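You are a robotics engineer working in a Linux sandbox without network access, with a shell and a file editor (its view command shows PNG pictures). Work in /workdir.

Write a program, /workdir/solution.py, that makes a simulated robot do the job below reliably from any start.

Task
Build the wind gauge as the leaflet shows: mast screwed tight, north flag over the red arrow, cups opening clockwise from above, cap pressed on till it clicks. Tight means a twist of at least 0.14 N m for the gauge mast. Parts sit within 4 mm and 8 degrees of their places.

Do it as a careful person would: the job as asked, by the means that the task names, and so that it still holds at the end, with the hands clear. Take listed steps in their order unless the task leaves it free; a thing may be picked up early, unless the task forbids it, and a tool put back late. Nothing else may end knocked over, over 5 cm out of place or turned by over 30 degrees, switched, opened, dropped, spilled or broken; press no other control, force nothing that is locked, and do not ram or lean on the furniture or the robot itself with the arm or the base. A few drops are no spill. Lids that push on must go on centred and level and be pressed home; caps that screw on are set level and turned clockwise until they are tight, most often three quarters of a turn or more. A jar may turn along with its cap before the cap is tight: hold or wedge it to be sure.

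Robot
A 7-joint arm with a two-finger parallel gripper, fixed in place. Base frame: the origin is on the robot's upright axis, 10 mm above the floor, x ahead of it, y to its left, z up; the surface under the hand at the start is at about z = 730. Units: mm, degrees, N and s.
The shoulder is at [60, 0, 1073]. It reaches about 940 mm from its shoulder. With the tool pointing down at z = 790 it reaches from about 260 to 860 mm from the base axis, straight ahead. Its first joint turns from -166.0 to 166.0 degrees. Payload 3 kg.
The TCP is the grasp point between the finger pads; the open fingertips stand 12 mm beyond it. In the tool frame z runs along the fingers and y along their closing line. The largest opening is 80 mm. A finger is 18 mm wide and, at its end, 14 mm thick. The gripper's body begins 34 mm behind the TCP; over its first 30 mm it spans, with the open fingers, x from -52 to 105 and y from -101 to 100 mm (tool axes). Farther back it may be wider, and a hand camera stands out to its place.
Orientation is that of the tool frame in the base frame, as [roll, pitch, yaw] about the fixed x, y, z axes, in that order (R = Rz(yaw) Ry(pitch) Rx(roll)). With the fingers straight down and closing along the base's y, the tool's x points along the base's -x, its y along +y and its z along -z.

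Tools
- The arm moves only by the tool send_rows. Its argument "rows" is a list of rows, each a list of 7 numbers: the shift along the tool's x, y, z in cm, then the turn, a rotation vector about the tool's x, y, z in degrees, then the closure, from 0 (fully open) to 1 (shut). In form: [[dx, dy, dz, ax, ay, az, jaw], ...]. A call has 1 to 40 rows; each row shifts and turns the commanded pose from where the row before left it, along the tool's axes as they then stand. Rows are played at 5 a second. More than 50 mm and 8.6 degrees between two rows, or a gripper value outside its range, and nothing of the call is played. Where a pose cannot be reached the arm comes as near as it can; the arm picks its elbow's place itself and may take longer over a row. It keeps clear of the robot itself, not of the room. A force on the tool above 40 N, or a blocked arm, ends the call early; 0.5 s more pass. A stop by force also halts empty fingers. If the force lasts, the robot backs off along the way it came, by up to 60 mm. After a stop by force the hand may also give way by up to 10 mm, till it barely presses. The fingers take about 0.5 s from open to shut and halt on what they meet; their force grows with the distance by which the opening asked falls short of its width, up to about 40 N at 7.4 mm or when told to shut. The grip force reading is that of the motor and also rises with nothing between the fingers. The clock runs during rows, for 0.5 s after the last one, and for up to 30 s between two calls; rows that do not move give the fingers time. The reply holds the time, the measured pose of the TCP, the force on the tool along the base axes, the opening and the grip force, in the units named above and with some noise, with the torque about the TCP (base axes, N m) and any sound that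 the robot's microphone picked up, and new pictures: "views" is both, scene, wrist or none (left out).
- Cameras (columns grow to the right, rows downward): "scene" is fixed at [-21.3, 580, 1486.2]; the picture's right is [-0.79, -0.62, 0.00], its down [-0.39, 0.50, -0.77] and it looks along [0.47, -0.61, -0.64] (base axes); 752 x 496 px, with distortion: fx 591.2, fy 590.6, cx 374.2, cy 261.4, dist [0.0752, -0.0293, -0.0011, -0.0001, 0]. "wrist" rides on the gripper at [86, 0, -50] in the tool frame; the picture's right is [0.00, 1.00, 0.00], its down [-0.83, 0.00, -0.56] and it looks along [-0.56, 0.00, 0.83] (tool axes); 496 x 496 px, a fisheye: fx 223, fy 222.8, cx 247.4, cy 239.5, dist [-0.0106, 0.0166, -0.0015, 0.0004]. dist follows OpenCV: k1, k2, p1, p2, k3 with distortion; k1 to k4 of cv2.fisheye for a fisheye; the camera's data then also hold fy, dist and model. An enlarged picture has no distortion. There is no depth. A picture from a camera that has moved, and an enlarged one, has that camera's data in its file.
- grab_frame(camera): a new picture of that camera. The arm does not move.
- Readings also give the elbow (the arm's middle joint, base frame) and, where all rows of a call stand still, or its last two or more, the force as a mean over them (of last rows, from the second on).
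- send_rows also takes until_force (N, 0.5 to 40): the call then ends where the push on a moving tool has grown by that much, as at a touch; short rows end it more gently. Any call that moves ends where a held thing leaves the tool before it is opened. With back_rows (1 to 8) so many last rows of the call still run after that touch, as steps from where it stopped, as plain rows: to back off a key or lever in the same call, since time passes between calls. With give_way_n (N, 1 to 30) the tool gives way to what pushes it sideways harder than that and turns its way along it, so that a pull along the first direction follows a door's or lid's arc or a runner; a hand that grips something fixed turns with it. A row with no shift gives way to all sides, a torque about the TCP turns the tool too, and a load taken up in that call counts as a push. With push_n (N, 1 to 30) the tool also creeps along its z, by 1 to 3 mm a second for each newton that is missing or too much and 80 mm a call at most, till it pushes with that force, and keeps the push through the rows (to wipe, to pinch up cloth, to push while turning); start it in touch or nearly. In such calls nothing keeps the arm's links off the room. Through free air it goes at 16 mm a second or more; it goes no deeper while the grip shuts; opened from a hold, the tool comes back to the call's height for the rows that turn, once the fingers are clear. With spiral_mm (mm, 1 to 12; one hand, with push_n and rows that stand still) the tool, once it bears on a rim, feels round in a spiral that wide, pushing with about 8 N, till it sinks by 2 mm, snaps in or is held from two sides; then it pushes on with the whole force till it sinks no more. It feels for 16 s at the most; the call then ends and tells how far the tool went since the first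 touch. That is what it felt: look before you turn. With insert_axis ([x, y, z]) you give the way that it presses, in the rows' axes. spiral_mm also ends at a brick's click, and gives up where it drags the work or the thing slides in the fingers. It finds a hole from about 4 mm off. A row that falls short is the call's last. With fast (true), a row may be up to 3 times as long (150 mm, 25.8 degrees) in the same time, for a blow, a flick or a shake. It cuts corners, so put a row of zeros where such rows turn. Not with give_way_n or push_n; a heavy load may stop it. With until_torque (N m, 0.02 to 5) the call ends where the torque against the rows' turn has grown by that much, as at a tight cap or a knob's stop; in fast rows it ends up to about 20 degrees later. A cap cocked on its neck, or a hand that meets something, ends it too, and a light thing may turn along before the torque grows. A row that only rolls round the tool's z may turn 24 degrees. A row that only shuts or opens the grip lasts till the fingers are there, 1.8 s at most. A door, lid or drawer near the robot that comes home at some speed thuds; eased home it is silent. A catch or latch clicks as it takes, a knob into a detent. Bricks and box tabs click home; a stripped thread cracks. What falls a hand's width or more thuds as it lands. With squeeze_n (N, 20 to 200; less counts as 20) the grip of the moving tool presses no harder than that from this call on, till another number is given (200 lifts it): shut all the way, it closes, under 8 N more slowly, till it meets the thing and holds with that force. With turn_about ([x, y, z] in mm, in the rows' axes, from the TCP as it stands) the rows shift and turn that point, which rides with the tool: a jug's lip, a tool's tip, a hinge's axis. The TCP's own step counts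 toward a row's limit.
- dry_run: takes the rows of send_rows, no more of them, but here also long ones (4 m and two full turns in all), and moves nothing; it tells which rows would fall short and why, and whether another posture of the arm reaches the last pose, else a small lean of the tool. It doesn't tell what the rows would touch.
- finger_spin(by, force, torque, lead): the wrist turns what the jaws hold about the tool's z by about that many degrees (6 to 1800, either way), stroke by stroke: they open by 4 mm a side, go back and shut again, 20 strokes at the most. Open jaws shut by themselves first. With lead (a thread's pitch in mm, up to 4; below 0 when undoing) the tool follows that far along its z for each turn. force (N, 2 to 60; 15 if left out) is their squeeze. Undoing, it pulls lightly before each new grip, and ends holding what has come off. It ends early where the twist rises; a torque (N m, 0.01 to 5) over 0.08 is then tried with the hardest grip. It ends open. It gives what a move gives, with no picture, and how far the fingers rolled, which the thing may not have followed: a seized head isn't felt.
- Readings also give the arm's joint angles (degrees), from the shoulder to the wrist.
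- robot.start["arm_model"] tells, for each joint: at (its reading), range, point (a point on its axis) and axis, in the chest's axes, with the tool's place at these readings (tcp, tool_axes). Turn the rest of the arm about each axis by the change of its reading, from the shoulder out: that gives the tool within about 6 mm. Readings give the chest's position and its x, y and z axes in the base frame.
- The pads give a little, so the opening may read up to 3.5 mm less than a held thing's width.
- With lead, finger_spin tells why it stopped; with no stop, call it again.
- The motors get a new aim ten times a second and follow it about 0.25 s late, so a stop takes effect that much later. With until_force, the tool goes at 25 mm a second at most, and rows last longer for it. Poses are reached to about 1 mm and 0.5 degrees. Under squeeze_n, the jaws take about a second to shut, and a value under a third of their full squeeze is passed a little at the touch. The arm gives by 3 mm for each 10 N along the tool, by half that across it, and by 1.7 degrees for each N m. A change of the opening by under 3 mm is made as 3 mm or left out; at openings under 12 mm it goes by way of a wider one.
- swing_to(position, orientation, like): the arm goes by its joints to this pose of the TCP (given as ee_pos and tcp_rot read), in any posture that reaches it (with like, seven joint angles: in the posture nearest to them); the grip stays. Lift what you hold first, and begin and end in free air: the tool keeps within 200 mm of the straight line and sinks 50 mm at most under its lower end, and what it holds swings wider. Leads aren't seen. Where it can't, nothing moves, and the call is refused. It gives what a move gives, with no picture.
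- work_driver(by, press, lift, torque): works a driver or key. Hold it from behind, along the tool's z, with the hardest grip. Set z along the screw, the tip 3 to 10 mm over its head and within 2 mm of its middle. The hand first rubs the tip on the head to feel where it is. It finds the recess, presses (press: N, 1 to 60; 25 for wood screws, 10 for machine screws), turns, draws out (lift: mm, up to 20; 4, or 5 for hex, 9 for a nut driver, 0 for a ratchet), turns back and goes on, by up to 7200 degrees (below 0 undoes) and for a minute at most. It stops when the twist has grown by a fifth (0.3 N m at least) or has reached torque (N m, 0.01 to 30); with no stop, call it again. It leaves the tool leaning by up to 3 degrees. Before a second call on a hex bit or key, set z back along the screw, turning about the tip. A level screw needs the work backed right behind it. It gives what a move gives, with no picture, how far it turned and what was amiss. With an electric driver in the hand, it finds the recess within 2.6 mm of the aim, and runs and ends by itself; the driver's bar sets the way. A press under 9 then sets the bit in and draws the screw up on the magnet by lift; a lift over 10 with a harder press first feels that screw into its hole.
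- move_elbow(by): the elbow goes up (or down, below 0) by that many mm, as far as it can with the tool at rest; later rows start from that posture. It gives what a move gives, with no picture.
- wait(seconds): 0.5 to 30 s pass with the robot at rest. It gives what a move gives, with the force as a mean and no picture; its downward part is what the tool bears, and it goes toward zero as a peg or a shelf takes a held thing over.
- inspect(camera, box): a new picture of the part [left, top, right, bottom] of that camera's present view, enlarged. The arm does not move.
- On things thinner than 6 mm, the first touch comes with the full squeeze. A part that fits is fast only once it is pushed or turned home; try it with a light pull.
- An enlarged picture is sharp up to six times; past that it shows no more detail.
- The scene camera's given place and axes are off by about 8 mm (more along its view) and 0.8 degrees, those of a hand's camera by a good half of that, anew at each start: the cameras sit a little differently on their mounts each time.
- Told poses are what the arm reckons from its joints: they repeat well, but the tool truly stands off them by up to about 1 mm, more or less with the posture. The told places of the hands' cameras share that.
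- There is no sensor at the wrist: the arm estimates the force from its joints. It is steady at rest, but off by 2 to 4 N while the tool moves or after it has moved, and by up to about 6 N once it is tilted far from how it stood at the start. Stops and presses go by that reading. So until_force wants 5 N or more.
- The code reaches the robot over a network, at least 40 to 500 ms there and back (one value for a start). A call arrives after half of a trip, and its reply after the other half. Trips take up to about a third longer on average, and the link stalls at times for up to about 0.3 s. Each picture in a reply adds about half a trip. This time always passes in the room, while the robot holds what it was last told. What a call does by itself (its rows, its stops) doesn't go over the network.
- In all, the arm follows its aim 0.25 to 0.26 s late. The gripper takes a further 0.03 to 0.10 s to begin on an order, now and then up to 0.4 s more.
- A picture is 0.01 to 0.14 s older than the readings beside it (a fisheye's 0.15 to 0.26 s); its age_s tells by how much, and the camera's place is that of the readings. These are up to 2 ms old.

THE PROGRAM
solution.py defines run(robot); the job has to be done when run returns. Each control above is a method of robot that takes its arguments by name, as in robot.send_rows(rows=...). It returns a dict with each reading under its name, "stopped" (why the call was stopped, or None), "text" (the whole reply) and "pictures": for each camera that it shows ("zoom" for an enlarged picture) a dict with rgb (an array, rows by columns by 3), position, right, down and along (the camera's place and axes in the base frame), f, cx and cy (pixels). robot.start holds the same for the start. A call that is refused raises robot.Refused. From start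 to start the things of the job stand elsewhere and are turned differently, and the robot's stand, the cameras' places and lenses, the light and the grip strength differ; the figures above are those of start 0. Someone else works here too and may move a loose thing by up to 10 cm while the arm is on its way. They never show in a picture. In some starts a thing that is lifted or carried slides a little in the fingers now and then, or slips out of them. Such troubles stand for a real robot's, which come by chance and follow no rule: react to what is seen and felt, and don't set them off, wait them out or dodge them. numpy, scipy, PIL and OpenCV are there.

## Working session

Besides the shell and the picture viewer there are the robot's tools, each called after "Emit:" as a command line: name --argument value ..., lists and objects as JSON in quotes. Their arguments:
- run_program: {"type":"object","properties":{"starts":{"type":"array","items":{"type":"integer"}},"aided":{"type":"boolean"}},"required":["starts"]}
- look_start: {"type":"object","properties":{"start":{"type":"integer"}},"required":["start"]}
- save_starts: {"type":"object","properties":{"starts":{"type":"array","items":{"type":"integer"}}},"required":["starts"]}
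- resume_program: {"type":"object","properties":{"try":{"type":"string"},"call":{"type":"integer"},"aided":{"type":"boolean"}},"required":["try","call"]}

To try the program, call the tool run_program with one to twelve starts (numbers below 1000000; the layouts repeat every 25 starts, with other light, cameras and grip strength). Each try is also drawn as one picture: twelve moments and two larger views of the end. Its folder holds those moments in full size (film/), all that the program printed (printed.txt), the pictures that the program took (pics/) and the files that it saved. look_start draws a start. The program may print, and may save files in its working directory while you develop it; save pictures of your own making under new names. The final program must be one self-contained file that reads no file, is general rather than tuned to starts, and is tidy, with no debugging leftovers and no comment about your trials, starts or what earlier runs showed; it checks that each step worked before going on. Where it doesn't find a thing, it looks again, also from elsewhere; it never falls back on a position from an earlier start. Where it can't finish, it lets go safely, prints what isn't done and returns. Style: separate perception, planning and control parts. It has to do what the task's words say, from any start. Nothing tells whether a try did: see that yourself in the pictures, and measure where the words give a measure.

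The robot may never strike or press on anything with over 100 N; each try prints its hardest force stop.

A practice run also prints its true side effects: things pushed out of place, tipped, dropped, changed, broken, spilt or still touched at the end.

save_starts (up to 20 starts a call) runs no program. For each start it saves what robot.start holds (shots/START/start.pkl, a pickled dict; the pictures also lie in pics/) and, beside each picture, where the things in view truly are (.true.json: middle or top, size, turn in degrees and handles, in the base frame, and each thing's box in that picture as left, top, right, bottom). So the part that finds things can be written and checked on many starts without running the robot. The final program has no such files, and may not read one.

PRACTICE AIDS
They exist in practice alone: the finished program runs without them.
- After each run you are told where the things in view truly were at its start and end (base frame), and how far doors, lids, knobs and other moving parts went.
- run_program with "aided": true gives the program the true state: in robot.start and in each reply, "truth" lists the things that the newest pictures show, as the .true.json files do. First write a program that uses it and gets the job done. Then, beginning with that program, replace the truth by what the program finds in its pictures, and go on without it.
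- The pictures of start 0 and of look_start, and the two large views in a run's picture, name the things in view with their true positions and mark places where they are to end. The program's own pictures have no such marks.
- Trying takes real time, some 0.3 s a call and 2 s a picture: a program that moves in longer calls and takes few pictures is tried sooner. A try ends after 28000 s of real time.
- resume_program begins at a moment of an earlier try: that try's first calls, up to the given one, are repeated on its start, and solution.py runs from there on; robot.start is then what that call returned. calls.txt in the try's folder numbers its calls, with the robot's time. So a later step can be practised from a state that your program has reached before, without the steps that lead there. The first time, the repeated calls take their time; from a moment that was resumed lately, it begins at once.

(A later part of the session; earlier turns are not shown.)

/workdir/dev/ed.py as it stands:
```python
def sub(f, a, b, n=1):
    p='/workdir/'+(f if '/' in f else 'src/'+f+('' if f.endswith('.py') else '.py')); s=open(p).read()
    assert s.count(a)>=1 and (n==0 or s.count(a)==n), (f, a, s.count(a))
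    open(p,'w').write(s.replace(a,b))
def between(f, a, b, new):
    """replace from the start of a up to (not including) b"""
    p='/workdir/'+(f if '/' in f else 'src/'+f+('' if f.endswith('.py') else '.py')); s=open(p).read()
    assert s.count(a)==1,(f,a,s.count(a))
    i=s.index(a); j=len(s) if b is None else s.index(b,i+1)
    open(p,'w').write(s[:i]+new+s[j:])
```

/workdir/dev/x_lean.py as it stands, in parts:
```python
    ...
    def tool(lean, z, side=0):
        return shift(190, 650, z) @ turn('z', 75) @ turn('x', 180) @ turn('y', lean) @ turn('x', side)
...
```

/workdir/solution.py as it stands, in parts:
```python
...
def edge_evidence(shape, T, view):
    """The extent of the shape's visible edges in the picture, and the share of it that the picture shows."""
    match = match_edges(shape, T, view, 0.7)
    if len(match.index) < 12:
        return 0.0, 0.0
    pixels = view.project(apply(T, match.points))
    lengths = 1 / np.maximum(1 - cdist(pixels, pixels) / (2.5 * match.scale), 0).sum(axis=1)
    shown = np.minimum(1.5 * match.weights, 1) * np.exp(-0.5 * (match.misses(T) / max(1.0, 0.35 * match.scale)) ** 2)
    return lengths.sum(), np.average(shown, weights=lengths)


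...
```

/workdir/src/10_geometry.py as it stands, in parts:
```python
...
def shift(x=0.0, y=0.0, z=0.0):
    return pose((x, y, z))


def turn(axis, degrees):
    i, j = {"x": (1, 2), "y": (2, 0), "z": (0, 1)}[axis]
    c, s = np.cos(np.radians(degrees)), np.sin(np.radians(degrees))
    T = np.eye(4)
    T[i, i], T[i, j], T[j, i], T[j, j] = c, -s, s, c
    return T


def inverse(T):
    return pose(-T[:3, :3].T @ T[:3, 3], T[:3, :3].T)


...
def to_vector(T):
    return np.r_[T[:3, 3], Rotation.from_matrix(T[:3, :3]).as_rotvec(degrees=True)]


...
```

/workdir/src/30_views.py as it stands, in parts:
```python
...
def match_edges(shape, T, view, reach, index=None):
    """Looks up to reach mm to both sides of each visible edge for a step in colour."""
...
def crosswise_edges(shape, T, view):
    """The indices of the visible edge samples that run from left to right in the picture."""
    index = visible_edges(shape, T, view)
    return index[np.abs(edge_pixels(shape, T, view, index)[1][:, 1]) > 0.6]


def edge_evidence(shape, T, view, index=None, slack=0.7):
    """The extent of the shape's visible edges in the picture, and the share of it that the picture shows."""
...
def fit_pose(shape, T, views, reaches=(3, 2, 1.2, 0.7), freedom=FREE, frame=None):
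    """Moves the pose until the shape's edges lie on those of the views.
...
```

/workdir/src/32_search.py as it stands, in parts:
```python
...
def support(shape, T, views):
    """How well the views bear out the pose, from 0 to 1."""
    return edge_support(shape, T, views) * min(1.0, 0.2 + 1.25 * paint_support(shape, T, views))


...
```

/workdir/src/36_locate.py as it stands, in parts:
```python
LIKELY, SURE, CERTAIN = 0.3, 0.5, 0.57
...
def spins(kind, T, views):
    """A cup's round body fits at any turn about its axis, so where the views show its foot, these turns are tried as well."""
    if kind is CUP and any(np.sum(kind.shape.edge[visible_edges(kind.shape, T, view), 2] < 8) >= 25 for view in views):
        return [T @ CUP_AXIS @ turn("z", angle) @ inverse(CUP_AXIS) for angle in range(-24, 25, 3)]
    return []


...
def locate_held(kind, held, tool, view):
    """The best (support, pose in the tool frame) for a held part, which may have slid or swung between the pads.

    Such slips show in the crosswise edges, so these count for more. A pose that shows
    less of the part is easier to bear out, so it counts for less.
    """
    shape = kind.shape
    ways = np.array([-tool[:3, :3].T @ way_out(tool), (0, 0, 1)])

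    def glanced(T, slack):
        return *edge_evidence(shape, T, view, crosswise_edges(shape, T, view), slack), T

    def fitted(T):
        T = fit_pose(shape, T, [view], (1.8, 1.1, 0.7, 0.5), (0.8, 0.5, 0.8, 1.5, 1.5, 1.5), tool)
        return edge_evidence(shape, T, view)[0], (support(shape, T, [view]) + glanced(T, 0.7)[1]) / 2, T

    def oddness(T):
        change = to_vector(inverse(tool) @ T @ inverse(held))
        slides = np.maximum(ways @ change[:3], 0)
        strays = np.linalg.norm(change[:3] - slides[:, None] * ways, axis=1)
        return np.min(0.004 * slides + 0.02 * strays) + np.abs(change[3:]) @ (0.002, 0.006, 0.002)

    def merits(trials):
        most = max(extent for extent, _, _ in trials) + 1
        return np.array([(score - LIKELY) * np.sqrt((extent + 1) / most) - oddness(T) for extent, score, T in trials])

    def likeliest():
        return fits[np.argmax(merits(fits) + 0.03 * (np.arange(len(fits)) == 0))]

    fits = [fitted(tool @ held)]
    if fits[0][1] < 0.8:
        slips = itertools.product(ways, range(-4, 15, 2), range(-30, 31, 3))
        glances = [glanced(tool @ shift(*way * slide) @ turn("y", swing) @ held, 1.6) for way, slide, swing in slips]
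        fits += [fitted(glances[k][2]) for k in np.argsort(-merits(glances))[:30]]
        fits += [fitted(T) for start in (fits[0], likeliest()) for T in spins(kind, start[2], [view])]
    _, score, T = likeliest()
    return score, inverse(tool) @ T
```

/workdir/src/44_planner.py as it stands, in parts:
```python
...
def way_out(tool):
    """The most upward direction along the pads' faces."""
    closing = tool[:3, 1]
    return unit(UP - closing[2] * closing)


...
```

```bash
cd /workdir && cat src/30_views.py; cat dev/newcal.py
```

```text
# =============================================================================
# Perception: views and the fitting of shapes to their edges
# =============================================================================

def camera_pose(picture):
    return pose(picture["position"], np.c_[picture["right"], picture["down"], picture["along"]])


def lens_pixels(lens, points):
    """Where points in the camera's frame fall in its whole, distorted picture."""
    x, y, z = np.atleast_2d(points).T
    k = np.r_[lens.get("dist", ()), np.zeros(5)]
    if lens.get("model") == "fisheye":
        r = np.maximum(np.hypot(x, y), 1e-9)
        a = np.arctan2(r, z)
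        scale = a * (1 + k[0] * a ** 2 + k[1] * a ** 4 + k[2] * a ** 6 + k[3] * a ** 8) / r
    else:
        z = np.maximum(z, 1.0)
        r2 = np.minimum((x * x + y * y) / z ** 2, 1.0)
        scale = (1 + k[0] * r2 + k[1] * r2 ** 2 + k[4] * r2 ** 3) / z
    return np.c_[x * scale * lens["f"] + lens["cx"], y * scale * lens.get("fy", lens["f"]) + lens["cy"]]


class View:
    """An enlarged picture, which has no distortion, and the pose of its camera."""

    def __init__(self, picture, camera):
        self.rgb = picture["rgb"]
        self.f = picture["f"]
        self.centre = np.array([picture["cx"], picture["cy"]])
        self.size = np.array(self.rgb.shape[1::-1])
        self.told = camera_pose(picture)
        self.camera = camera
        self.blockers = []
        self.tone = cv2.GaussianBlur(np.sqrt(self.rgb.astype(np.float32) + 12) * 16, (0, 0), 0.9)
        self._clues, self._erased = None, 0

    def paints(self):
        return paint_maps(self.rgb)

    def clues(self, point):
        """The coarse maps, at the scale that suits the first point asked about."""
        if self._clues is None:
            self._clues = Clues(self, point)
        for shape, T in self.blockers[self._erased:]:
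            for solid in shape.solids if shape is not BASE.shape else ():
                self._clues.erase(self.project(apply(T, solid.corners)))
        self._erased = len(self.blockers)
        return self._clues

    def account_for(self, shape, T):
        """Notes a known thing: it hides what is behind it, and no other part is sought in it."""
        middle = apply(T, shape.middle)
        if self.contains(self.project(middle), -1.3 * shape.radius * self.pixels_per_mm(middle)):
            self.blockers.append((shape, T))

    @property
    def eye(self):
        return self.camera[:3, 3]

    def local(self, points):
        return (points - self.eye) @ self.camera[:3, :3]

    def project(self, points):
        local = self.local(np.asarray(points, float))
        return local[..., :2] / np.maximum(local[..., 2:], 1.0) * self.f + self.centre

    def rays(self, pixels):
        flat = (np.asarray(pixels, float) - self.centre) / self.f
        return unit(np.concatenate([flat, np.ones_like(flat[..., :1])], axis=-1) @ self.camera[:3, :3].T)

    def on_level(self, pixels, z):
        rays = self.rays(pixels)
        return self.eye + rays * (z - self.eye[2]) / np.minimum(rays[..., 2:], -1e-3)

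    def contains(self, pixels, border=2):
        return np.all((pixels >= border) & (pixels < self.size - 1 - border), axis=-1)

    def pixels_per_mm(self, point):
        return self.f / max(self.local(point)[2], 1.0)

    def hidden(self, points):
        hidden = np.zeros(len(points), bool)
        for shape, T in self.blockers:
            back = inverse(T)
            hidden |= shape.hides(apply(back, self.eye), apply(back, points))
        return hidden


def sample(image, pixels):
    """The image's values between its pixels, for an n x m x 2 array of places."""
    return cv2.remap(image, pixels.astype(np.float32), None, cv2.INTER_LINEAR, borderMode=cv2.BORDER_REPLICATE)


def visible_edges(shape, T, view):
    """The indices of the shape's edge samples that the view shows."""
    eye = apply(inverse(T), view.eye)
    sight = eye - shape.edge
    left = np.einsum("nd,nd->n", sight, shape.edge_left) > 0
    right = np.einsum("nd,nd->n", sight, shape.edge_right) > 0
    index = np.flatnonzero((left ^ right) | (left & shape.edge_sharp))
    index = index[view.contains(view.project(apply(T, shape.edge[index])))]
    index = index[~shape.hides(eye, shape.edge[index])]
    return index[~view.hidden(apply(T, shape.edge[index]))]


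def visible_skin(shape, T, view):
    """The indices of the shape's skin samples that the view shows."""
    eye = apply(inverse(T), view.eye)
    index = np.flatnonzero(np.einsum("nd,nd->n", unit(eye - shape.skin), shape.skin_normal) > 0.25)
    index = index[view.contains(view.project(apply(T, shape.skin[index])))]
    index = index[~shape.hides(eye, shape.skin[index])]
    return index[~view.hidden(apply(T, shape.skin[index]))]


def edge_pixels(shape, T, view, index):
    """The pixels of these edge samples and the unit normals of their edges in the picture."""
    points = apply(T, shape.edge[index])
    pixels = view.project(points)
    along = unit(view.project(points + 0.1 * shape.edge_along[index] @ T[:3, :3].T) - pixels)
    return pixels, along[:, ::-1] * (1, -1)


@dataclass
class EdgeMatch:
    """Edge samples of a shape and the picture's edges found next to them."""
    view: View
    index: np.ndarray
    points: np.ndarray
    normals: np.ndarray
    targets: np.ndarray
    weights: np.ndarray
    scale: float

    def misses(self, T):
        """How far each sample lies from its edge, in pixels."""
        return np.sum(self.view.project(apply(T, self.points)) * self.normals, axis=1) - self.targets


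def match_edges(shape, T, view, reach, index=None):
    """Looks up to reach mm to both sides of each visible edge for a step in colour."""
    index = visible_edges(shape, T, view) if index is None else index
    scale = view.pixels_per_mm(apply(T, shape.middle))
    if len(index) == 0:
        return EdgeMatch(view, index, np.zeros((0, 3)), np.zeros((0, 2)), np.zeros(0), np.zeros(0), scale)
    pixels, normals = edge_pixels(shape, T, view, index)
    span = int(np.clip(np.ceil(reach * scale), 2, 40))
    steps = np.arange(-span - 2, span + 3)
    line = pixels[:, None] + steps[:, None] * normals[:, None]
    side = 1.5 * (normals[:, ::-1] * (1, -1))[:, None]
    before, middle, after = (sample(view.tone, line + k * side) for k in (-1, 0, 1))
    profile = (before + middle + after) / 3
    across = np.linalg.norm(profile[:, 2:] - profile[:, :-2], axis=2) / 2
    lengthwise = np.linalg.norm(after - before, axis=2)[:, 2:-2] / 3
    low, peak, high = across[:, :-2], across[:, 1:-1], across[:, 2:]
    strength = np.where((peak >= low) & (peak > high), np.maximum(peak - lengthwise - 1.0, 0), 0)
    merit = strength / (strength + 5.0) * np.exp(-0.7 * (steps[2:-2] / span) ** 2)
    row, best = np.arange(len(index)), merit.argmax(axis=1)
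    low, peak, high, strength = (a[row, best] for a in (low, peak, high, strength))
    offsets = steps[2:-2][best] + np.clip(0.5 * (high - low) / np.maximum(2 * peak - low - high, 1e-6), -1, 1)
    targets = np.sum(pixels * normals, axis=1) + offsets
    return EdgeMatch(view, index, shape.edge[index], normals, targets, strength / (strength + 2.0), scale)


FREE = (30, 30, 30, 40, 40, 40)
LEVEL = (30, 30, 30, 0.01, 0.01, 40)
ARM_ERROR = (0.6, 0.6, 0.6, 0.01, 0.01, 0.01)
VIEW_TRUST = 100.0


def crosswise_edges(shape, T, view):
    """The indices of the visible edge samples that run from left to right in the picture."""
    index = visible_edges(shape, T, view)
    return index[np.abs(edge_pixels(shape, T, view, index)[1][:, 1]) > 0.6]


def edge_evidence(shape, T, view, index=None, slack=0.7):
    """The extent of the shape's visible edges in the picture, and the share of it that the picture shows."""
    match = match_edges(shape, T, view, slack, index)
    if len(match.index) < (12 if index is None else 3):
        return 0.0, 0.0
    pixels = view.project(apply(T, match.points))
    lengths = 1 / np.maximum(1 - cdist(pixels, pixels) / (2.5 * match.scale), 0).sum(axis=1)
    shown = np.minimum(1.5 * match.weights, 1) * np.exp(-0.5 * (match.misses(T) / max(1.0, slack / 2 * match.scale)) ** 2)
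    return lengths.sum(), np.average(shown, weights=lengths)


def edge_support(shape, T, views):
    """The share of the shape's visible edges that the views show at this pose, give or take the arm's own error."""
    found = [edge_evidence(shape, fit_pose(shape, T, [view], (1.2,), ARM_ERROR) if len(views) > 1 else T, view) for view in views]
    return float(np.mean([share for extent, share in found if extent] or 0.0))


def fit_pose(shape, T, views, reaches=(3, 2, 1.2, 0.7), freedom=FREE, frame=None):
    """Moves the pose until the shape's edges lie on those of the views.

    freedom tells how far the pose may be off along and about the axes of frame,
    which by default are the base's axes through the shape's middle. The errors
    of a view's edges go together, so each view counts the same however many it has.
    """
    frame = pose(apply(T, shape.middle)) if frame is None else frame
    start = inverse(frame) @ T
    prior = np.diag(1 / np.square(freedom, dtype=float))
    change = np.zeros(6)
    for reach in reaches:
        matches = [m for m in (match_edges(shape, T, view, reach) for view in views) if len(m.index)]
        for narrowing in (0.7, 0.45, 0.3):
            normal, gradient = prior.copy(), prior @ change
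            for match in matches:
                misses = match.misses(T)
                slopes = _slopes(match, T, frame, change[:3])
                width = max(0.7, narrowing * reach * match.scale)
                trust = VIEW_TRUST / (len(misses) + 30) / match.scale ** 2
                weights = trust * match.weights / (1 + (misses / width) ** 2) ** 2
                normal += slopes.T @ (slopes * weights[:, None])
                gradient += slopes.T @ (weights * misses)
            change -= np.linalg.solve(normal + np.eye(6) * 2e-3, gradient)
            T = frame @ from_vector(change) @ start
    return T


def _slopes(match, T, frame, pivot):
    """How each miss grows with shifts along and turns about the frame's axes."""
    view, points = match.view, apply(T, match.points)
    local = view.local(points)
    depth = local[:, 2:]
    slope = np.c_[match.normals, -np.sum(match.normals * local[:, :2] / depth, axis=1)] * view.f / depth
    slope = slope @ view.camera[:3, :3].T @ frame[:3, :3]
    return np.c_[slope, np.radians(np.cross(apply(inverse(frame), points) - pivot, slope))]
src=open('/workdir/dev/padtest.py').read();exec(src[:src.index("if __name__")])
def newcal(run):
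    f=f'/tmp/newcal_{run}.pkl'
    if not os.path.exists(f):
        views,items=shot(run,1)
        for v in views: v.camera=v.told
        H=[(v,np.eye(4),o) for v,o in hovers(run) if 30<o<60][:5]
        pickle.dump(calibrate(views,items[0][1],H)[0],open(f,'wb'))
    return pickle.load(open(f,'rb'))
```

```bash
cd /workdir && cat > /tmp/e.py <<'EOF'
exec(open('/workdir/dev/ed.py').read())
between('36_locate','    shape = kind.shape\n    ways =',None,'''    shape = kind.shape
    ways = np.array([-tool[:3, :3].T @ way_out(tool), (0, 0, 1)])

    def fitted(T, reach, freedom):
        T = fit_pose(shape, tool @ T, [view], (reach, 0.6 * reach, 0.7, 0.5), freedom, tool)
        _, crosswise = edge_evidence(shape, T, view, crosswise_edges(shape, T, view))
        return (support(shape, T, [view]) + crosswise) / 2, inverse(tool) @ T

    def oddness(T):
        change = to_vector(T @ inverse(held))
        slides = np.maximum(ways @ change[:3], 0)
        strays = np.linalg.norm(change[:3] - slides[:, None] * ways, axis=1)
        return np.min(0.003 * slides + 0.012 * strays) + np.abs(change[3:]) @ (0.002, 0.006, 0.002)

    def likeliest():
        extents = np.array([edge_evidence(shape, tool @ T, view)[0] + 1 for _, T in fits])
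        merits = np.array([score - LIKELY for score, _ in fits]) * np.sqrt(extents / extents.max()) - [oddness(T) for _, T in fits]
        return fits[0] if merits[0] > merits.max() - 0.03 else fits[merits.argmax()]

    fits = [fitted(held, 1.8, (0.7, 0.7, 0.7, 1.5, 1, 1.5))]
    if fits[0][0] < 0.8:
        slides = np.unique([np.round(way * length) for way in ways for length in (0, 2, 5, 8, 11, 14)], axis=0)
        slips = itertools.product(slides, (0, -4, 4, -10, 10, -18, 18, -30, 30))
        fits += [fitted(shift(*slide) @ turn("y", swing) @ held, 3.0, (3, 0.7, 3, 2, 8, 5)) for slide, swing in slips]
        spun = [T for start in (held, likeliest()[1]) for T in spins(kind, tool @ start, [view])]
        fits += [fitted(inverse(tool) @ T, 2.0, (1, 0.7, 1, 2, 2, 2)) for T in spun]
    return likeliest()
''')
sub('30_views','def edge_evidence(shape, T, view, index=None, slack=0.7):','def edge_evidence(shape, T, view, index=None):')
sub('30_views','match_edges(shape, T, view, slack, index)','match_edges(shape, T, view, 0.7, index)')
sub('30_views','max(1.0, slack / 2 * match.scale)','max(1.0, 0.35 * match.scale)')
EOF
python3 /tmp/e.py; tail -32 src/36_locate.py | head -8; time python3 dev/heldtest6.py 025 026
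```

```text
    """The best (support, pose in the tool frame) for a held part, which may have slid or swung between the pads.

    Such slips show in the crosswise edges, so these count for more. A pose that shows
    less of the part is easier to bear out, so it counts for less.
    """
    shape = kind.shape
    ways = np.array([-tool[:3, :3].T @ way_out(tool), (0, 0, 1)])

25 25 102 vane boom 0.82 diff [-16.1   0.3 -16.9] probes 1 True slip [-0.1  0.2  0.2]
25 25 125 vane boom 0.52 diff [-16.9  -0.5 -31.4] probes 1 True slip [-0.1  0.  -0.1]
25 26 112 vane pointer 0.70 diff [-0.5 -0.2 -1.9] probes 1 True slip [-1.7 -1.9  1.9]
25 27 50 south flag 0.75 diff [-1.4  0.   1.4] probes 1 True slip [-1.2  1.3 -0.3]
25 27 83 west flag 0.75 diff [-1.4  0.   1.4] probes 1 True slip [-1.4  1.3 -0.1]
25 27 111 brass bearing 0.83 diff [ 2.3 -0.3 -1.5] probes 1 True slip [0.2 0.3 0.1]
25 27 177 wind cup 0.62 diff [-1.5  0.7  1.1] probes 1 True slip [-1.1  1.2 -0.4]
25 27 200 wind cup 0.53 diff [-0.1 -6.3  2. ] probes 11 False slip [-1.2  1.   0.5]
25 27 228 wind cup 0.63 diff [-0.4  0.4  0.3] probes 11 False slip [-0.3  0.5  0.5]
25 27 254 wind cup 0.69 diff [-1.   0.3  1.3] probes 2 True slip [-1.  -0.1 -1. ]
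25 28 68 west flag 0.92 diff [-2. -0.  2.] probes 1 True slip [-1.   1.6 -2.1]
25 28 100 brass bearing 0.90 diff [ 1.8  0.1 -1.6] probes 1 True slip [ 0.  -0.1  0. ]
25 32 23 compass cross 0.80 diff [-1.4 -0.2  0.8] probes 1 True slip [-0.  -0.3 -0.1]
25 32 179 mast cap 0.79 diff [ 1.6  0.1 -1.1] probes 1 True slip [ 1.4 -1.9 -0.6]
25 33 11 wind cup 0.63 diff [-3.2 12.6 -0.3] probes 2 True slip [-1.5  0.6 -0.8]
25 33 170 vane tail 0.70 diff [ 1.1  0.2 -1.9] probes 1 True slip [  0.7   6.9 -13.8]
25 36 65 east flag 0.64 diff [-1.   0.1  0.4] probes 10 True slip [ 0.5  0.5 -1.7]
25 36 100 brass bearing 0.85 diff [ 2.8  0.5 -2.1] probes 1 True slip [ 0.  -0.   0.1]
25 36 108 vane boom 0.81 diff [-2.8 -0.   1.5] probes 3 True slip [-0.7  1.3 -3.5]
25 36 178 wind cup 0.68 diff [-0.8  0.8  1.6] probes 2 True slip [ 0.8 -1.2 -1.1]
25 38 30 south flag 0.83 diff [ 2.5 -0.1 -1. ] probes 6 True slip [ 0.8 -2.1  0.1]
25 38 138 vane tail 0.79 diff [31.1 -1.6 10.6] probes 1 True slip [ 2.2  6.7 -1.7]
25 38 162 brass bearing 0.83 diff [ 1.4 -0.1 -0.8] probes 2 True slip [ 1.1 -1.1  0.7]
25 38 192 vane pointer 0.61 diff [-1.7 -1.8 -2.5] probes 10 True slip [-1.7 -2.5  0.1]
25 38 279 wind cup 0.79 diff [-0.8  1.  -0.1] probes 5 True slip [ 0.6 -0.7  0. ]
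25 39 101 brass bearing 0.80 diff [ 5.4 -0.6 -2.1] probes 1 False slip [0.3 0.4 0.1]
25 39 107 brass bearing 0.81 diff [ 1.9  0.1 -1.8] probes 1 True slip [0.1 0.1 0. ]
25 45 114 brass bearing 0.74 diff [ 2.  -0.1 -1.8] probes 1 True slip [-1.5  0.1  1.4]
25 45 122 vane boom 0.86 diff [-1.   0.   1.2] probes 1 True slip [-0.6  1.2 -0.5]
25 48 151 wind cup 0.66 diff [ 0.2  0.1 -0.2] probes 4 True slip [-1.3  0.2 -0.6]
25 48 167 wind cup 0.64 diff [-0.4 -9.  -0.1] probes 11 False slip [ 0.6 -0.7 -0.9]
26 25 52 south flag 0.70 diff [ 1.7 -0.  -0.7] probes 3 True slip [ 0.  -0.2 -0.1]
26 25 198 wind cup 0.71 diff [ 0.1 -0.  -0. ] probes 4 True slip [ 0.2 -0.7 -0.3]
26 31 137 three-armed rotor 0.80 diff [ 0. -0. -0.] probes 9 True slip [0.  0.4 0.2]
26 34 108 west flag 0.79 diff [-1.   0.   0.4] probes 5 True slip [-1.   0.2 -0.1]
26 34 125 south flag 0.61 diff [-5.2 -0.   1.9] probes 11 False slip [-0.1 -0.2 -0.1]
26 34 251 wind cup 0.68 diff [ 0.1  0.  -0.2] probes 5 True slip [-0.5  1.4 -0.7]
26 34 291 mast cap 0.58 diff [ 0.1 -0.  -0.1] probes 11 False slip [-0.7 -0.2  3.8]
26 34 317 mast cap 0.54 diff [ 1.  -0.1 -0.3] probes 11 False slip [ 0.2 -0.1  3.4]
26 34 343 mast cap 0.57 diff [-1.4  0.1 -0.2] probes 11 False slip [ -0.4   1.4 -12. ]
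26 34 369 mast cap 0.54 diff [-0.1 -0.1 -0. ] probes 11 False slip [-0.1 -0.  -0. ]
26 38 30 south flag 0.81 diff [ 2.   0.1 -0.9] probes 3 True slip [ 0.6 -1.8  0.1]
26 38 63 west flag 0.83 diff [ 0.1 -0.1 -0.1] probes 4 True slip [-0.1  0.2  0.2]
26 38 87 east flag 0.90 diff [ 0.5  0.1 -0.2] probes 4 True slip [-0.1 -0.4 -0.3]
26 38 110 brass bearing 0.72 diff [ 3.6  0.4 -0.6] probes 4 True slip [ 1.2 -0.4  0.4]
26 38 150 vane tail 0.88 diff [ 7.9 -1.4  1. ] probes 11 False slip [ 0.1 -0.7  0.1]
26 38 226 three-armed rotor 0.84 diff [ 0.1 -0.  -0. ] probes 11 False slip [ 1.3 -1.4  0. ]
26 38 270 wind cup 0.64 diff [0.1 0.1 1. ] probes 11 False slip [-0.3 -0.4  0.1]
26 39 112 vane pointer 0.77 diff [-1.3 -0.1  0.8] probes 5 True slip [-1.6 -0.2  1.4]
26 46 21 compass cross 0.94 diff [-0.  0.  0.] probes 5 True slip [0.2 0.3 0.1]
26 46 60 south flag 0.80 diff [-1.1 -0.   1.9] probes 1 True slip [-0.7  2.1  0.1]
26 46 76 west flag 0.84 diff [-1.4  0.1  0.6] probes 1 True slip [-1.4  2.3  0.4]
26 46 115 vane boom 0.82 diff [-1.9 -0.1  1.1] probes 4 True slip [-0.3  0.9 -2.7]
26 46 129 vane pointer 0.83 diff [-1.3 -0.   1.2] probes 1 True slip [-1.   0.6 -1.2]
26 49 78 south flag 0.51 diff [-0.  -0.1  0. ] probes 5 True slip [ 2.1 11.4 -1.4]
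451 [0.41 0.58 0.64 0.8 ]
real	8m40.065s
user	16m6.204s
sys	0m9.545s
```

```bash
cd /workdir && cat src/50_control.py src/54_handler.py
```

```text
# =============================================================================
# Control: the arm and the cameras
# =============================================================================

class Setback(Exception):
    """A step has not gone as planned."""


class NoWay(Setback):
    """The arm can't get to a pose."""


class Knock(Setback):
    """The hand has met something where nothing should be."""


class Arm:
    """The robot's moves, in poses of the base frame, and its newest readings."""
    ROW_TIME, MOST_ROWS = 0.2, 40

    def __init__(self, robot):
        self.robot = robot
        self.sounds = ""
        self._read(robot.start)
        self.closure = self._closure(self.opening)

    def _read(self, reply):
        self.tool = pose(reply["ee_pos"], Rotation.from_euler("xyz", reply["tcp_rot"], degrees=True).as_matrix())
        self.joints = np.array(reply["joint angles"], float)
        self.force = np.array(reply["force"], float)
        self.opening = reply["opening"]
        self.stopped = reply.get("stopped")
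        self.text = reply.get("text", "")  # dev
        self.sounds += "".join(line for line in reply.get("text", "").splitlines() if line.startswith("heard"))

    @staticmethod
    def _closure(opening):
        return float(np.clip(1 - opening / 80, 0, 1))

    def play(self, rows, **options):
        """Plays rows of shifts in mm and turns; tells whether they were stopped."""
        rows = [[*(float(v) / 10 for v in row[:3]), *map(float, row[3:]), self.closure] for row in rows]
        for first in range(0, len(rows), self.MOST_ROWS):
            self._read(self.robot.send_rows(rows=rows[first:first + self.MOST_ROWS], **options))
            if self.stopped:
                break
        return bool(self.stopped)

    def glide(self, *targets, speed, **options):
        """Moves the tool along straight lines; tells whether it was stopped."""
        rows, here = [], self.tool
        for target in targets:
            change = to_vector(inverse(here) @ target)
            count = int(max(np.linalg.norm(change[:3]) / (speed * self.ROW_TIME), np.linalg.norm(change[3:]) / 4)) + 1
            steps = [from_vector(change * k / count) for k in range(count + 1)]
            rows += [to_vector(inverse(a) @ b) for a, b in zip(steps, steps[1:])]
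            here = target
        return self.play(rows, **options)

    def feel(self, *targets, speed=25, force=9):
        """Moves slowly until the tool meets something; tells whether it did."""
        return self.glide(*targets, speed=speed, until_force=force)

    def nudge(self, *vectors, **options):
        """Feels its way along the vectors, one after the other, without turning."""
        return self.feel(*(shift(*way) @ self.tool for way in np.cumsum(vectors, axis=0)), **options)

    def swing(self, tool, posture):
        angles = Rotation.from_matrix(tool[:3, :3]).as_euler("xyz", degrees=True)
        self._read(self.robot.swing_to(position=tool[:3, 3].tolist(), orientation=angles.tolist(), like=posture.tolist()))

    def set_opening(self, opening, squeeze=FULL_SQUEEZE):
        self.closure = self._closure(opening)
        self.play([np.zeros(6)], squeeze_n=squeeze)

    def settle(self):
        self._read(self.robot.wait(seconds=0.5))

    def spin(self, **options):
        self._read(self.robot.finger_spin(**options))
        self.closure = self._closure(self.opening)


class Cameras:
    """Takes enlarged pictures."""

    def __init__(self, robot, arm):
        self.robot, self.arm = robot, arm
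        self.lenses = robot.start["pictures"]
        self.told_mount = inverse(arm.tool) @ camera_pose(self.lenses["wrist"])
        self.error = np.eye(4)

    @property
    def mount(self):
        return self.told_mount @ self.error

    def scene(self):
        height, width = self.lenses["scene"]["rgb"].shape[:2]
        picture = self.robot.inspect(camera="scene", box=[0, 0, width, height])["pictures"]["zoom"]
        return View(picture, camera_pose(picture))

    def wrist(self, point, radius):
        """A view of the ball about the point."""
        lens = self.lenses["wrist"]
        centre = apply(inverse(self.arm.tool @ self.mount), point)
        right = unit(np.cross((0, 1, 0), centre))
        down = np.cross(unit(centre), right)
        pixels = lens_pixels(lens, centre + radius * np.array([right, -right, down, -down]))
        size = np.array(lens["rgb"].shape[1::-1])
        window = np.r_[np.clip(pixels.min(axis=0), 0, size - 40), np.clip(pixels.max(axis=0), 40, size)]
        picture = self.robot.inspect(camera="wrist", box=window.round().astype(int).tolist())["pictures"]["zoom"]
        return View(picture, camera_pose(picture) @ self.error)


class Mover:
    """Carries out the router's ways, and keeps track of what the hand holds."""

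    def __init__(self, arm, router):
        self.arm, self.router = arm, router
        self.part = self.held = None

    @property
    def load(self):
        return Load(self.arm.opening, self.part and self.part.kind.shape, self.held)

    def withdraw(self):
        """Brings the hand into free air."""
        gate = self.router.gate(self.arm.tool, self.arm.joints, self.load)
        for _ in range(8):
            if gate is not None:
                break
            self.arm.nudge(20 * way_out(self.arm.tool))
            gate = self.router.gate(self.arm.tool, self.arm.joints, self.load)
        else:
            raise Setback("there is no clear way out for the hand")
        if gap(gate[0], self.arm.tool)[0] > 10 and self.arm.glide(gate[0], speed=60):
            raise Setback("the hand met something on its way out")

    def travel(self, posture):
        """Swings through free air to the posture."""
        self.withdraw()
        for _ in range(8):
            path = self.router.swings(self.arm.joints, posture, self.load)
            if path is None:
                break
            try:
                for stop in path:
                    self.arm.swing(self.router.kinematics.tool_at(stop), stop)
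                    if self.arm.stopped:
                        raise Setback("a swing was stopped")
                return
            except self.arm.robot.Refused:
                self.router.refused.append((self.arm.joints, stop))
        raise NoWay("the arm has no way to a pose")

    def hover(self, approach):
        """Goes along the approach up to its last leg."""
        self.travel(approach.posture)
        if self.arm.feel(approach.poses[1]):
            raise Knock("the hand met something on its way in")


# =============================================================================
# Control: taking parts and putting them in place
# =============================================================================

def centred(held, hold):
    """A part's pose in the hand once the closing pads have squared it up."""
    frame = held @ hold.frame
    normal = frame[:3, 1] * np.sign(frame[1, 1])
    squared = from_vector(np.r_[0, 0, 0, np.degrees(np.cross(normal, (0, 1, 0)))]) @ pose(axes=frame[:3, :3])
    return shift(frame[0, 3], 0, frame[2, 3]) @ squared @ inverse(hold.frame)


class Prober:
    """Chooses where to feel for a seat's mouth, from a belief about how far it lies from where it is seen."""
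    OFFSETS = np.array(list(itertools.product(np.linspace(-4.5, 4.5, 31), repeat=2)))

    def __init__(self):
        self.belief = (2 + np.sum(self.OFFSETS ** 2, axis=1)) ** -2

    def _chances(self, spots):
        """For each spot and each offset of the mouth, how likely a push at that spot goes in."""
        return np.clip(1.8 - cdist(spots, self.OFFSETS, "chebyshev"), 0, 0.9)

    def aim(self):
        return self.OFFSETS[np.argmax(self._chances(self.OFFSETS) @ self.belief)]

    def note_miss(self, spot):
        self.belief = self.belief * (1 - self._chances([spot])[0])


class Handler:
    """The hand's skills."""
    MOST_PROBES = 11
    # By so many degrees the hand can turn about the mast, with its camera between two arms of the cross.
    STROKE = 28

    def __init__(self, mover, scout, planner):
        self.mover, self.scout, self.planner = mover, scout, planner
        self.arm, self.world = mover.arm, scout.world
        self.grip = self.taken_from = None

    @property
    def held_pose(self):
        return self.arm.tool @ self.mover.held

    @property
    def held_tip(self):
        """The point of the held part that goes into its seat first."""
        return apply(self.held_pose, (0, 0, self.mover.part.kind.shape.low[2]))

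    def carry_out(self, transfer):
        self.pick(transfer)
        if transfer.goal.seat:
            self.insert(seat_goals(transfer.part.kind, [transfer.goal.seat]))
        else:
            self.park(parking_goals([transfer.goal.pose]))

    @contextlib.contextmanager
    def _attempt_at(self, tool):
        """After a setback at this pose of the tool, plans prefer other poses."""
        try:
            yield
        except Setback:
            self.planner.shunned.append(tool)
            raise

    def pick(self, transfer):
        """Takes the part and lifts it clear."""
        arm, part, grip = self.arm, transfer.part, transfer.grip
        with self._attempt_at(part.pose @ grip.tool):
            arm.set_opening(grip.opening)
            self.mover.hover(transfer.way_in)
            self.scout.sight_from_above(part, (part.pose @ grip.tool)[:3, 3])
            self._lower_onto(part, part.pose @ grip.tool)
            arm.set_opening(0, grip.hold.squeeze)
            log("shut", arm.opening, grip.hold.width, to_vector(inverse(part.pose @ grip.tool) @ arm.tool))  # dev
            self.grip, self.taken_from, arm.sounds = grip, part.pose, ""
            if not self._holds():
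                arm.set_opening(grip.opening)
                raise Setback(f"the jaws missed the {part.kind.name}")
            self.mover.part, self.mover.held = part, centred(inverse(arm.tool) @ part.pose, grip.hold)
            part.pose, part.seat, part.mounted = None, None, False
            if arm.nudge(30 * UP, force=15):
                raise Setback(f"the {part.kind.name} has not come up with the hand")
            self.check_hold()

    def _lower_onto(self, part, tool):
        """Lowers the open hand to the grip; where the fingertips have to go down to the tray, until they touch it."""
        arm, out = self.arm, way_out(tool)
        is_low = Load(arm.opening).clearance(self.world.obstacles((part,)), shift(*-2 * out) @ tool, 1.0) < 0
        if not arm.feel(shift(*5 * out) @ tool):
            arm.nudge(tool[:3, 3] - 2.5 * is_low * out - arm.tool[:3, 3], speed=6, force=6)
        if (arm.tool[:3, 3] - tool[:3, 3]) @ out > 3:
            raise Knock(f"the fingers met something above the {part.kind.name}")

    def _holds(self):
        hold = self.grip.hold
        return max(0 if hold.is_rough else hold.width - 4, 0.6) < self.arm.opening < hold.width + 2.5

    def check_hold(self):
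        """Measures how the part lies in the hand, and returns the view in which it did."""
        arm, kind = self.arm, self.mover.part.kind
        arm.settle()
        if not self._holds():
            raise Setback(f"the {kind.name} has slipped")
        if self.grip.hold.is_rough:
            return None
        view = self.scout.picture(0.7 * self.held_pose[:3, 3] + 0.3 * arm.tool[:3, 3], 35 + 0.45 * np.linalg.norm(self.mover.held[:3, 3]))
        score, held = locate_held(kind, self.mover.held, arm.tool, view)
        show("held " + kind.name, [view], kind.shape, arm.tool @ held, score, to_vector(held @ inverse(self.mover.held)), arm.opening)  # dev
        if score < LIKELY - 0.1:
            raise Setback(f"the {kind.name} has turned in the fingers")
        self.mover.held = held
        return view

    def carry(self, goals):
        """Brings the held part over one of the goals, and returns that goal."""
        part = self.mover.part
        transfers = self.planner.placements(part, [replace(self.grip, tool=inverse(self.mover.held))], goals, margin=-2.2)
        for transfer in transfers[:10]:
            way = self.planner.way_to_place(transfer)
            if way:
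                with contextlib.suppress(NoWay), self._attempt_at(way.poses[-1]):
                    self.mover.hover(way)
                    return transfer.goal
        self.planner.shunned.append(self.taken_from @ self.grip.tool)
        raise Setback(f"the {part.kind.name} can't be brought to its place in this grip")

    def release(self):
        """Opens the jaws and draws the fingers off the part."""
        self.mover.part.pose = self.held_pose
        self.mover.part = self.mover.held = None
        self.arm.set_opening(max(release_opening(self.grip.hold), self.arm.opening + 6))
        self.arm.nudge(25 * way_out(self.arm.tool), force=12)

    def park(self, goals):
        """Lays the held part down on the tray."""
        goal = self.carry(goals)
        self.arm.nudge(goal.pose[:3, 3] - UP - self.held_pose[:3, 3], speed=12, force=6)
        self.release()

    def insert(self, goals):
        """Puts the held part into its seat, probing round the mouth where it doesn't go in at once."""
        part, goal, prober = self.mover.part, self.carry(goals), Prober()
        seat, depth = goal.seat, goal.lift - HEADROOM
        place = inverse(seat.pose) @ goal.pose
        with self._attempt_at(goal.pose @ inverse(self.mover.held)):
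            for _ in range(self.MOST_PROBES):
                self.scout.sight_carrier(seat.carrier, self.check_hold())
                if gap(goal.pose, seat.pose @ place)[0] > 8:
                    goal = self.carry([replace(goal, pose=seat.pose @ place)])
                    self.scout.sight_carrier(seat.carrier, self.check_hold())
                mouth = seat.pose @ shift(*prober.aim(), depth) @ place
                if self._is_caught(seat, depth, self._enter(mouth, depth)):
                    break
                prober.note_miss(apply(inverse(seat.pose), self.held_tip)[:2])
                self.arm.nudge(UP * (mouth[2, 3] + HEADROOM - 2 - self.held_pose[2, 3]), force=15)
            else:
                raise Setback(f"the {part.kind.name} doesn't find its way in")
            self._slide_down(mouth @ shift(z=-depth), beyond=4 * (depth > seat.depth - 0.1))
        self.release()
        part.pose, part.seat = seat.pose @ shift(z=seat.proud), seat

    def _enter(self, mouth, depth):
        """Lines the part up at the pose in which it meets the seat's mouth, and pushes; returns how far it went past it."""
        arm, kind = self.arm, self.mover.part.kind
        push = depth - 0.5 if kind.has_tenon else min(depth, 7)

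        def way_to(height):
            return apply(mouth, (0, 0, height + kind.shape.low[2])) - self.held_tip

        if gap(mouth, self.held_pose)[1] > 0.8 and arm.feel(mouth @ shift(z=HEADROOM - 3) @ inverse(self.mover.held), speed=12):
            return 0.0
        for height in (6, 3):
            arm.nudge(way_to(height), speed=12)
        log("align", -way_to(0), gap(mouth, self.held_pose)[1], arm.force)  # dev
        arm.nudge(way_to(1) * (0.7, 0.7, 1), -(1 + push) * mouth[:3, 2], speed=5, force=7)
        log("enter", -way_to(0), arm.force, arm.stopped)  # dev
        return way_to(0)[2]

    def _is_caught(self, seat, depth, sunk):
        """Whether the held part, which has sunk so far past the seat's mouth, is inside it.

        An arm that spins on the mast tips or turns aside under a tenon that misses its slot, so there it takes more proof.
        """
        if seat.carrier.kind not in SPINNERS:
            return sunk > min(depth / 2, 4.5)
        if sunk < 9:
            return False
        self.scout.sight_carrier(seat.carrier, self.check_hold())
        return np.linalg.norm(apply(inverse(seat.pose), self.held_tip)[:2]) < 4

    def _slide_down(self, target, beyond):
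        """Lowers the part along what guides it, easing off any push from the side."""
        arm, axis = self.arm, target[:3, 2]

        def left():
            return (self.held_pose[:3, 3] - target[:3, 3]) @ axis

        for force in (10, 10, 20):
            stopped = False
            while left() > 5 and not stopped:
                ease = 0.1 * arm.force * (1, 1, 0) * (np.linalg.norm(arm.force[:2]) > 3)
                stopped = arm.nudge(ease - axis * min(left() - 3, 25), speed=20, force=force)
                log("down", (self.held_pose - target)[:3, 3], arm.force, arm.stopped)  # dev
            if left() <= 5:
                arm.nudge(-axis * (left() + beyond), speed=6, force=force)
                log("home", (self.held_pose - target)[:3, 3], arm.force, arm.stopped)  # dev
            if left() < 2.5 or not self._holds():
                return
        raise Setback(f"the {self.mover.part.kind.name} sticks on its way down")

    def let_go(self):
        """After a setback: lays down what the hand still holds, or notes where it was lost."""
        arm, part = self.arm, self.mover.part
        if part is None:
            return
        arm.set_opening(0, self.grip.hold.squeeze)
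        if arm.opening > 0.6:
            with contextlib.suppress(Setback):
                turns = [*self.planner.tray_rests(part.kind), pose(axes=self.taken_from[:3, :3])]
                poses = [T for rest in turns for T in self.planner.parking_poses(part, rest)] + [self.taken_from]
                return self.park(parking_goals(poses, np.linspace(0, 6, len(poses))))
        below = np.r_[self.held_pose[:2, 3], self.world.tray[2, 3]]
        self.release()
        part.pose = set_down(part.kind.shape, part.kind.rests[0], below)

    def _reach_for(self, ways, opening):
        """Brings the empty hand along the first of the ways up to its last leg, and returns the pose at its end."""
        for way in itertools.islice(ways, 5):
            with contextlib.suppress(NoWay):
                self.arm.set_opening(opening)
                self.mover.hover(way)
                return way.poses[-1]
        raise NoWay("the hand has no way to the mast")

    def screw_tight(self, mast):
        """Spins the mast down its thread by the rod, then tightens it by the foot, where the pads have more leverage."""
        is_snug = self._spin_down(mast)
        mast.pose = mast.seat.pose
        self.scout.measure_carrier(mast.seat.carrier)
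        if not is_snug and not (self.scout.measure(mast) and mast.seat.misfit(mast)[1] < 1.5):
            raise Setback("the mast doesn't go down its thread")
        self._tighten(mast)

    def _spin_down(self, mast):
        """Turns the rod clockwise; tells whether the end of the thread was felt twice running. A weak grip may slip before."""
        arm, stops = self.arm, 0
        tool = self._reach_for(self.planner.ways_from_above(mast.seat.pose @ shift(z=MAST_LENGTH - 12), 20), 20)
        with self._attempt_at(tool):
            self._lower_onto(mast, tool)
        for angle in (540, 540, 420, 150, 90, 90):
            arm.spin(by=angle, force=60, lead=THREAD_PITCH, torque=SNUG_TWIST)
            log("spin", arm.text.split("fingers rolled")[1], (arm.tool - tool)[:3, 3], angle_between(arm.tool[:3, 2], -UP))  # dev
            stops = stops + 1 if "torque asked" in (arm.stopped or "") else 0
            if stops == 2:
                break
            drift = inverse(tool) @ arm.tool
            arm.feel(tool @ shift(z=drift[2, 3]) @ turn("z", heading(drift[:3, 0])))
        arm.nudge(35 * UP)
        return stops == 2

    def _tighten(self, mast):
        """Turns the foot clockwise in strokes that each go far past tight, so that the pads slip on it like a clutch."""
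        arm, foot = self.arm, mast.seat.pose @ shift(z=MAST_FOOT - 12)
        tool = self._reach_for(self.planner.ways_from_aside(foot, 30, self.STROKE), 30)
        with self._attempt_at(tool):
            self._lower_onto(mast, tool)
            for _ in range(4):
                arm.set_opening(0, TIGHTENING_SQUEEZE)
                arm.settle()
                step = to_vector(inverse(arm.tool) @ foot @ turn("z", -1) @ inverse(foot) @ arm.tool)
                has_turned = 16 < arm.opening < 22 and not arm.play([step] * self.STROKE, until_force=15)
                log("stroke", has_turned, arm.opening, arm.force, arm.text.split("gripper_force")[1][:7], angle_between(arm.tool[:3, 2], -UP))  # dev
                arm.set_opening(30)
                if not has_turned or arm.feel(tool):
                    raise Setback("the hand can't turn the mast's foot")

    def press_home(self, cap):
        """Presses on the cap with the shut fingers, ever harder, until it clicks."""
        arm = self.arm

        def has_clicked():
            return "snap" in arm.sounds or "click" in arm.sounds

        top = cap.seat.pose @ shift(z=cap.seat.misfit(cap)[1] + CAP_HEIGHT)
        tool = self._reach_for(self.planner.ways_from_above(top @ shift(z=FINGERTIP + 2), 0), 0)
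        for force in (18, 27, 34):
            arm.nudge(tool[:3, 3] - 25 * UP - arm.tool[:3, 3], speed=5, force=force)
            log("press", (arm.tool - tool)[:3, 3], arm.sounds)  # dev
            if has_clicked():
                break
        arm.nudge(25 * UP)
        if not has_clicked():
            raise Setback("the cap doesn't click")
        cap.pose = cap.seat.pose
```

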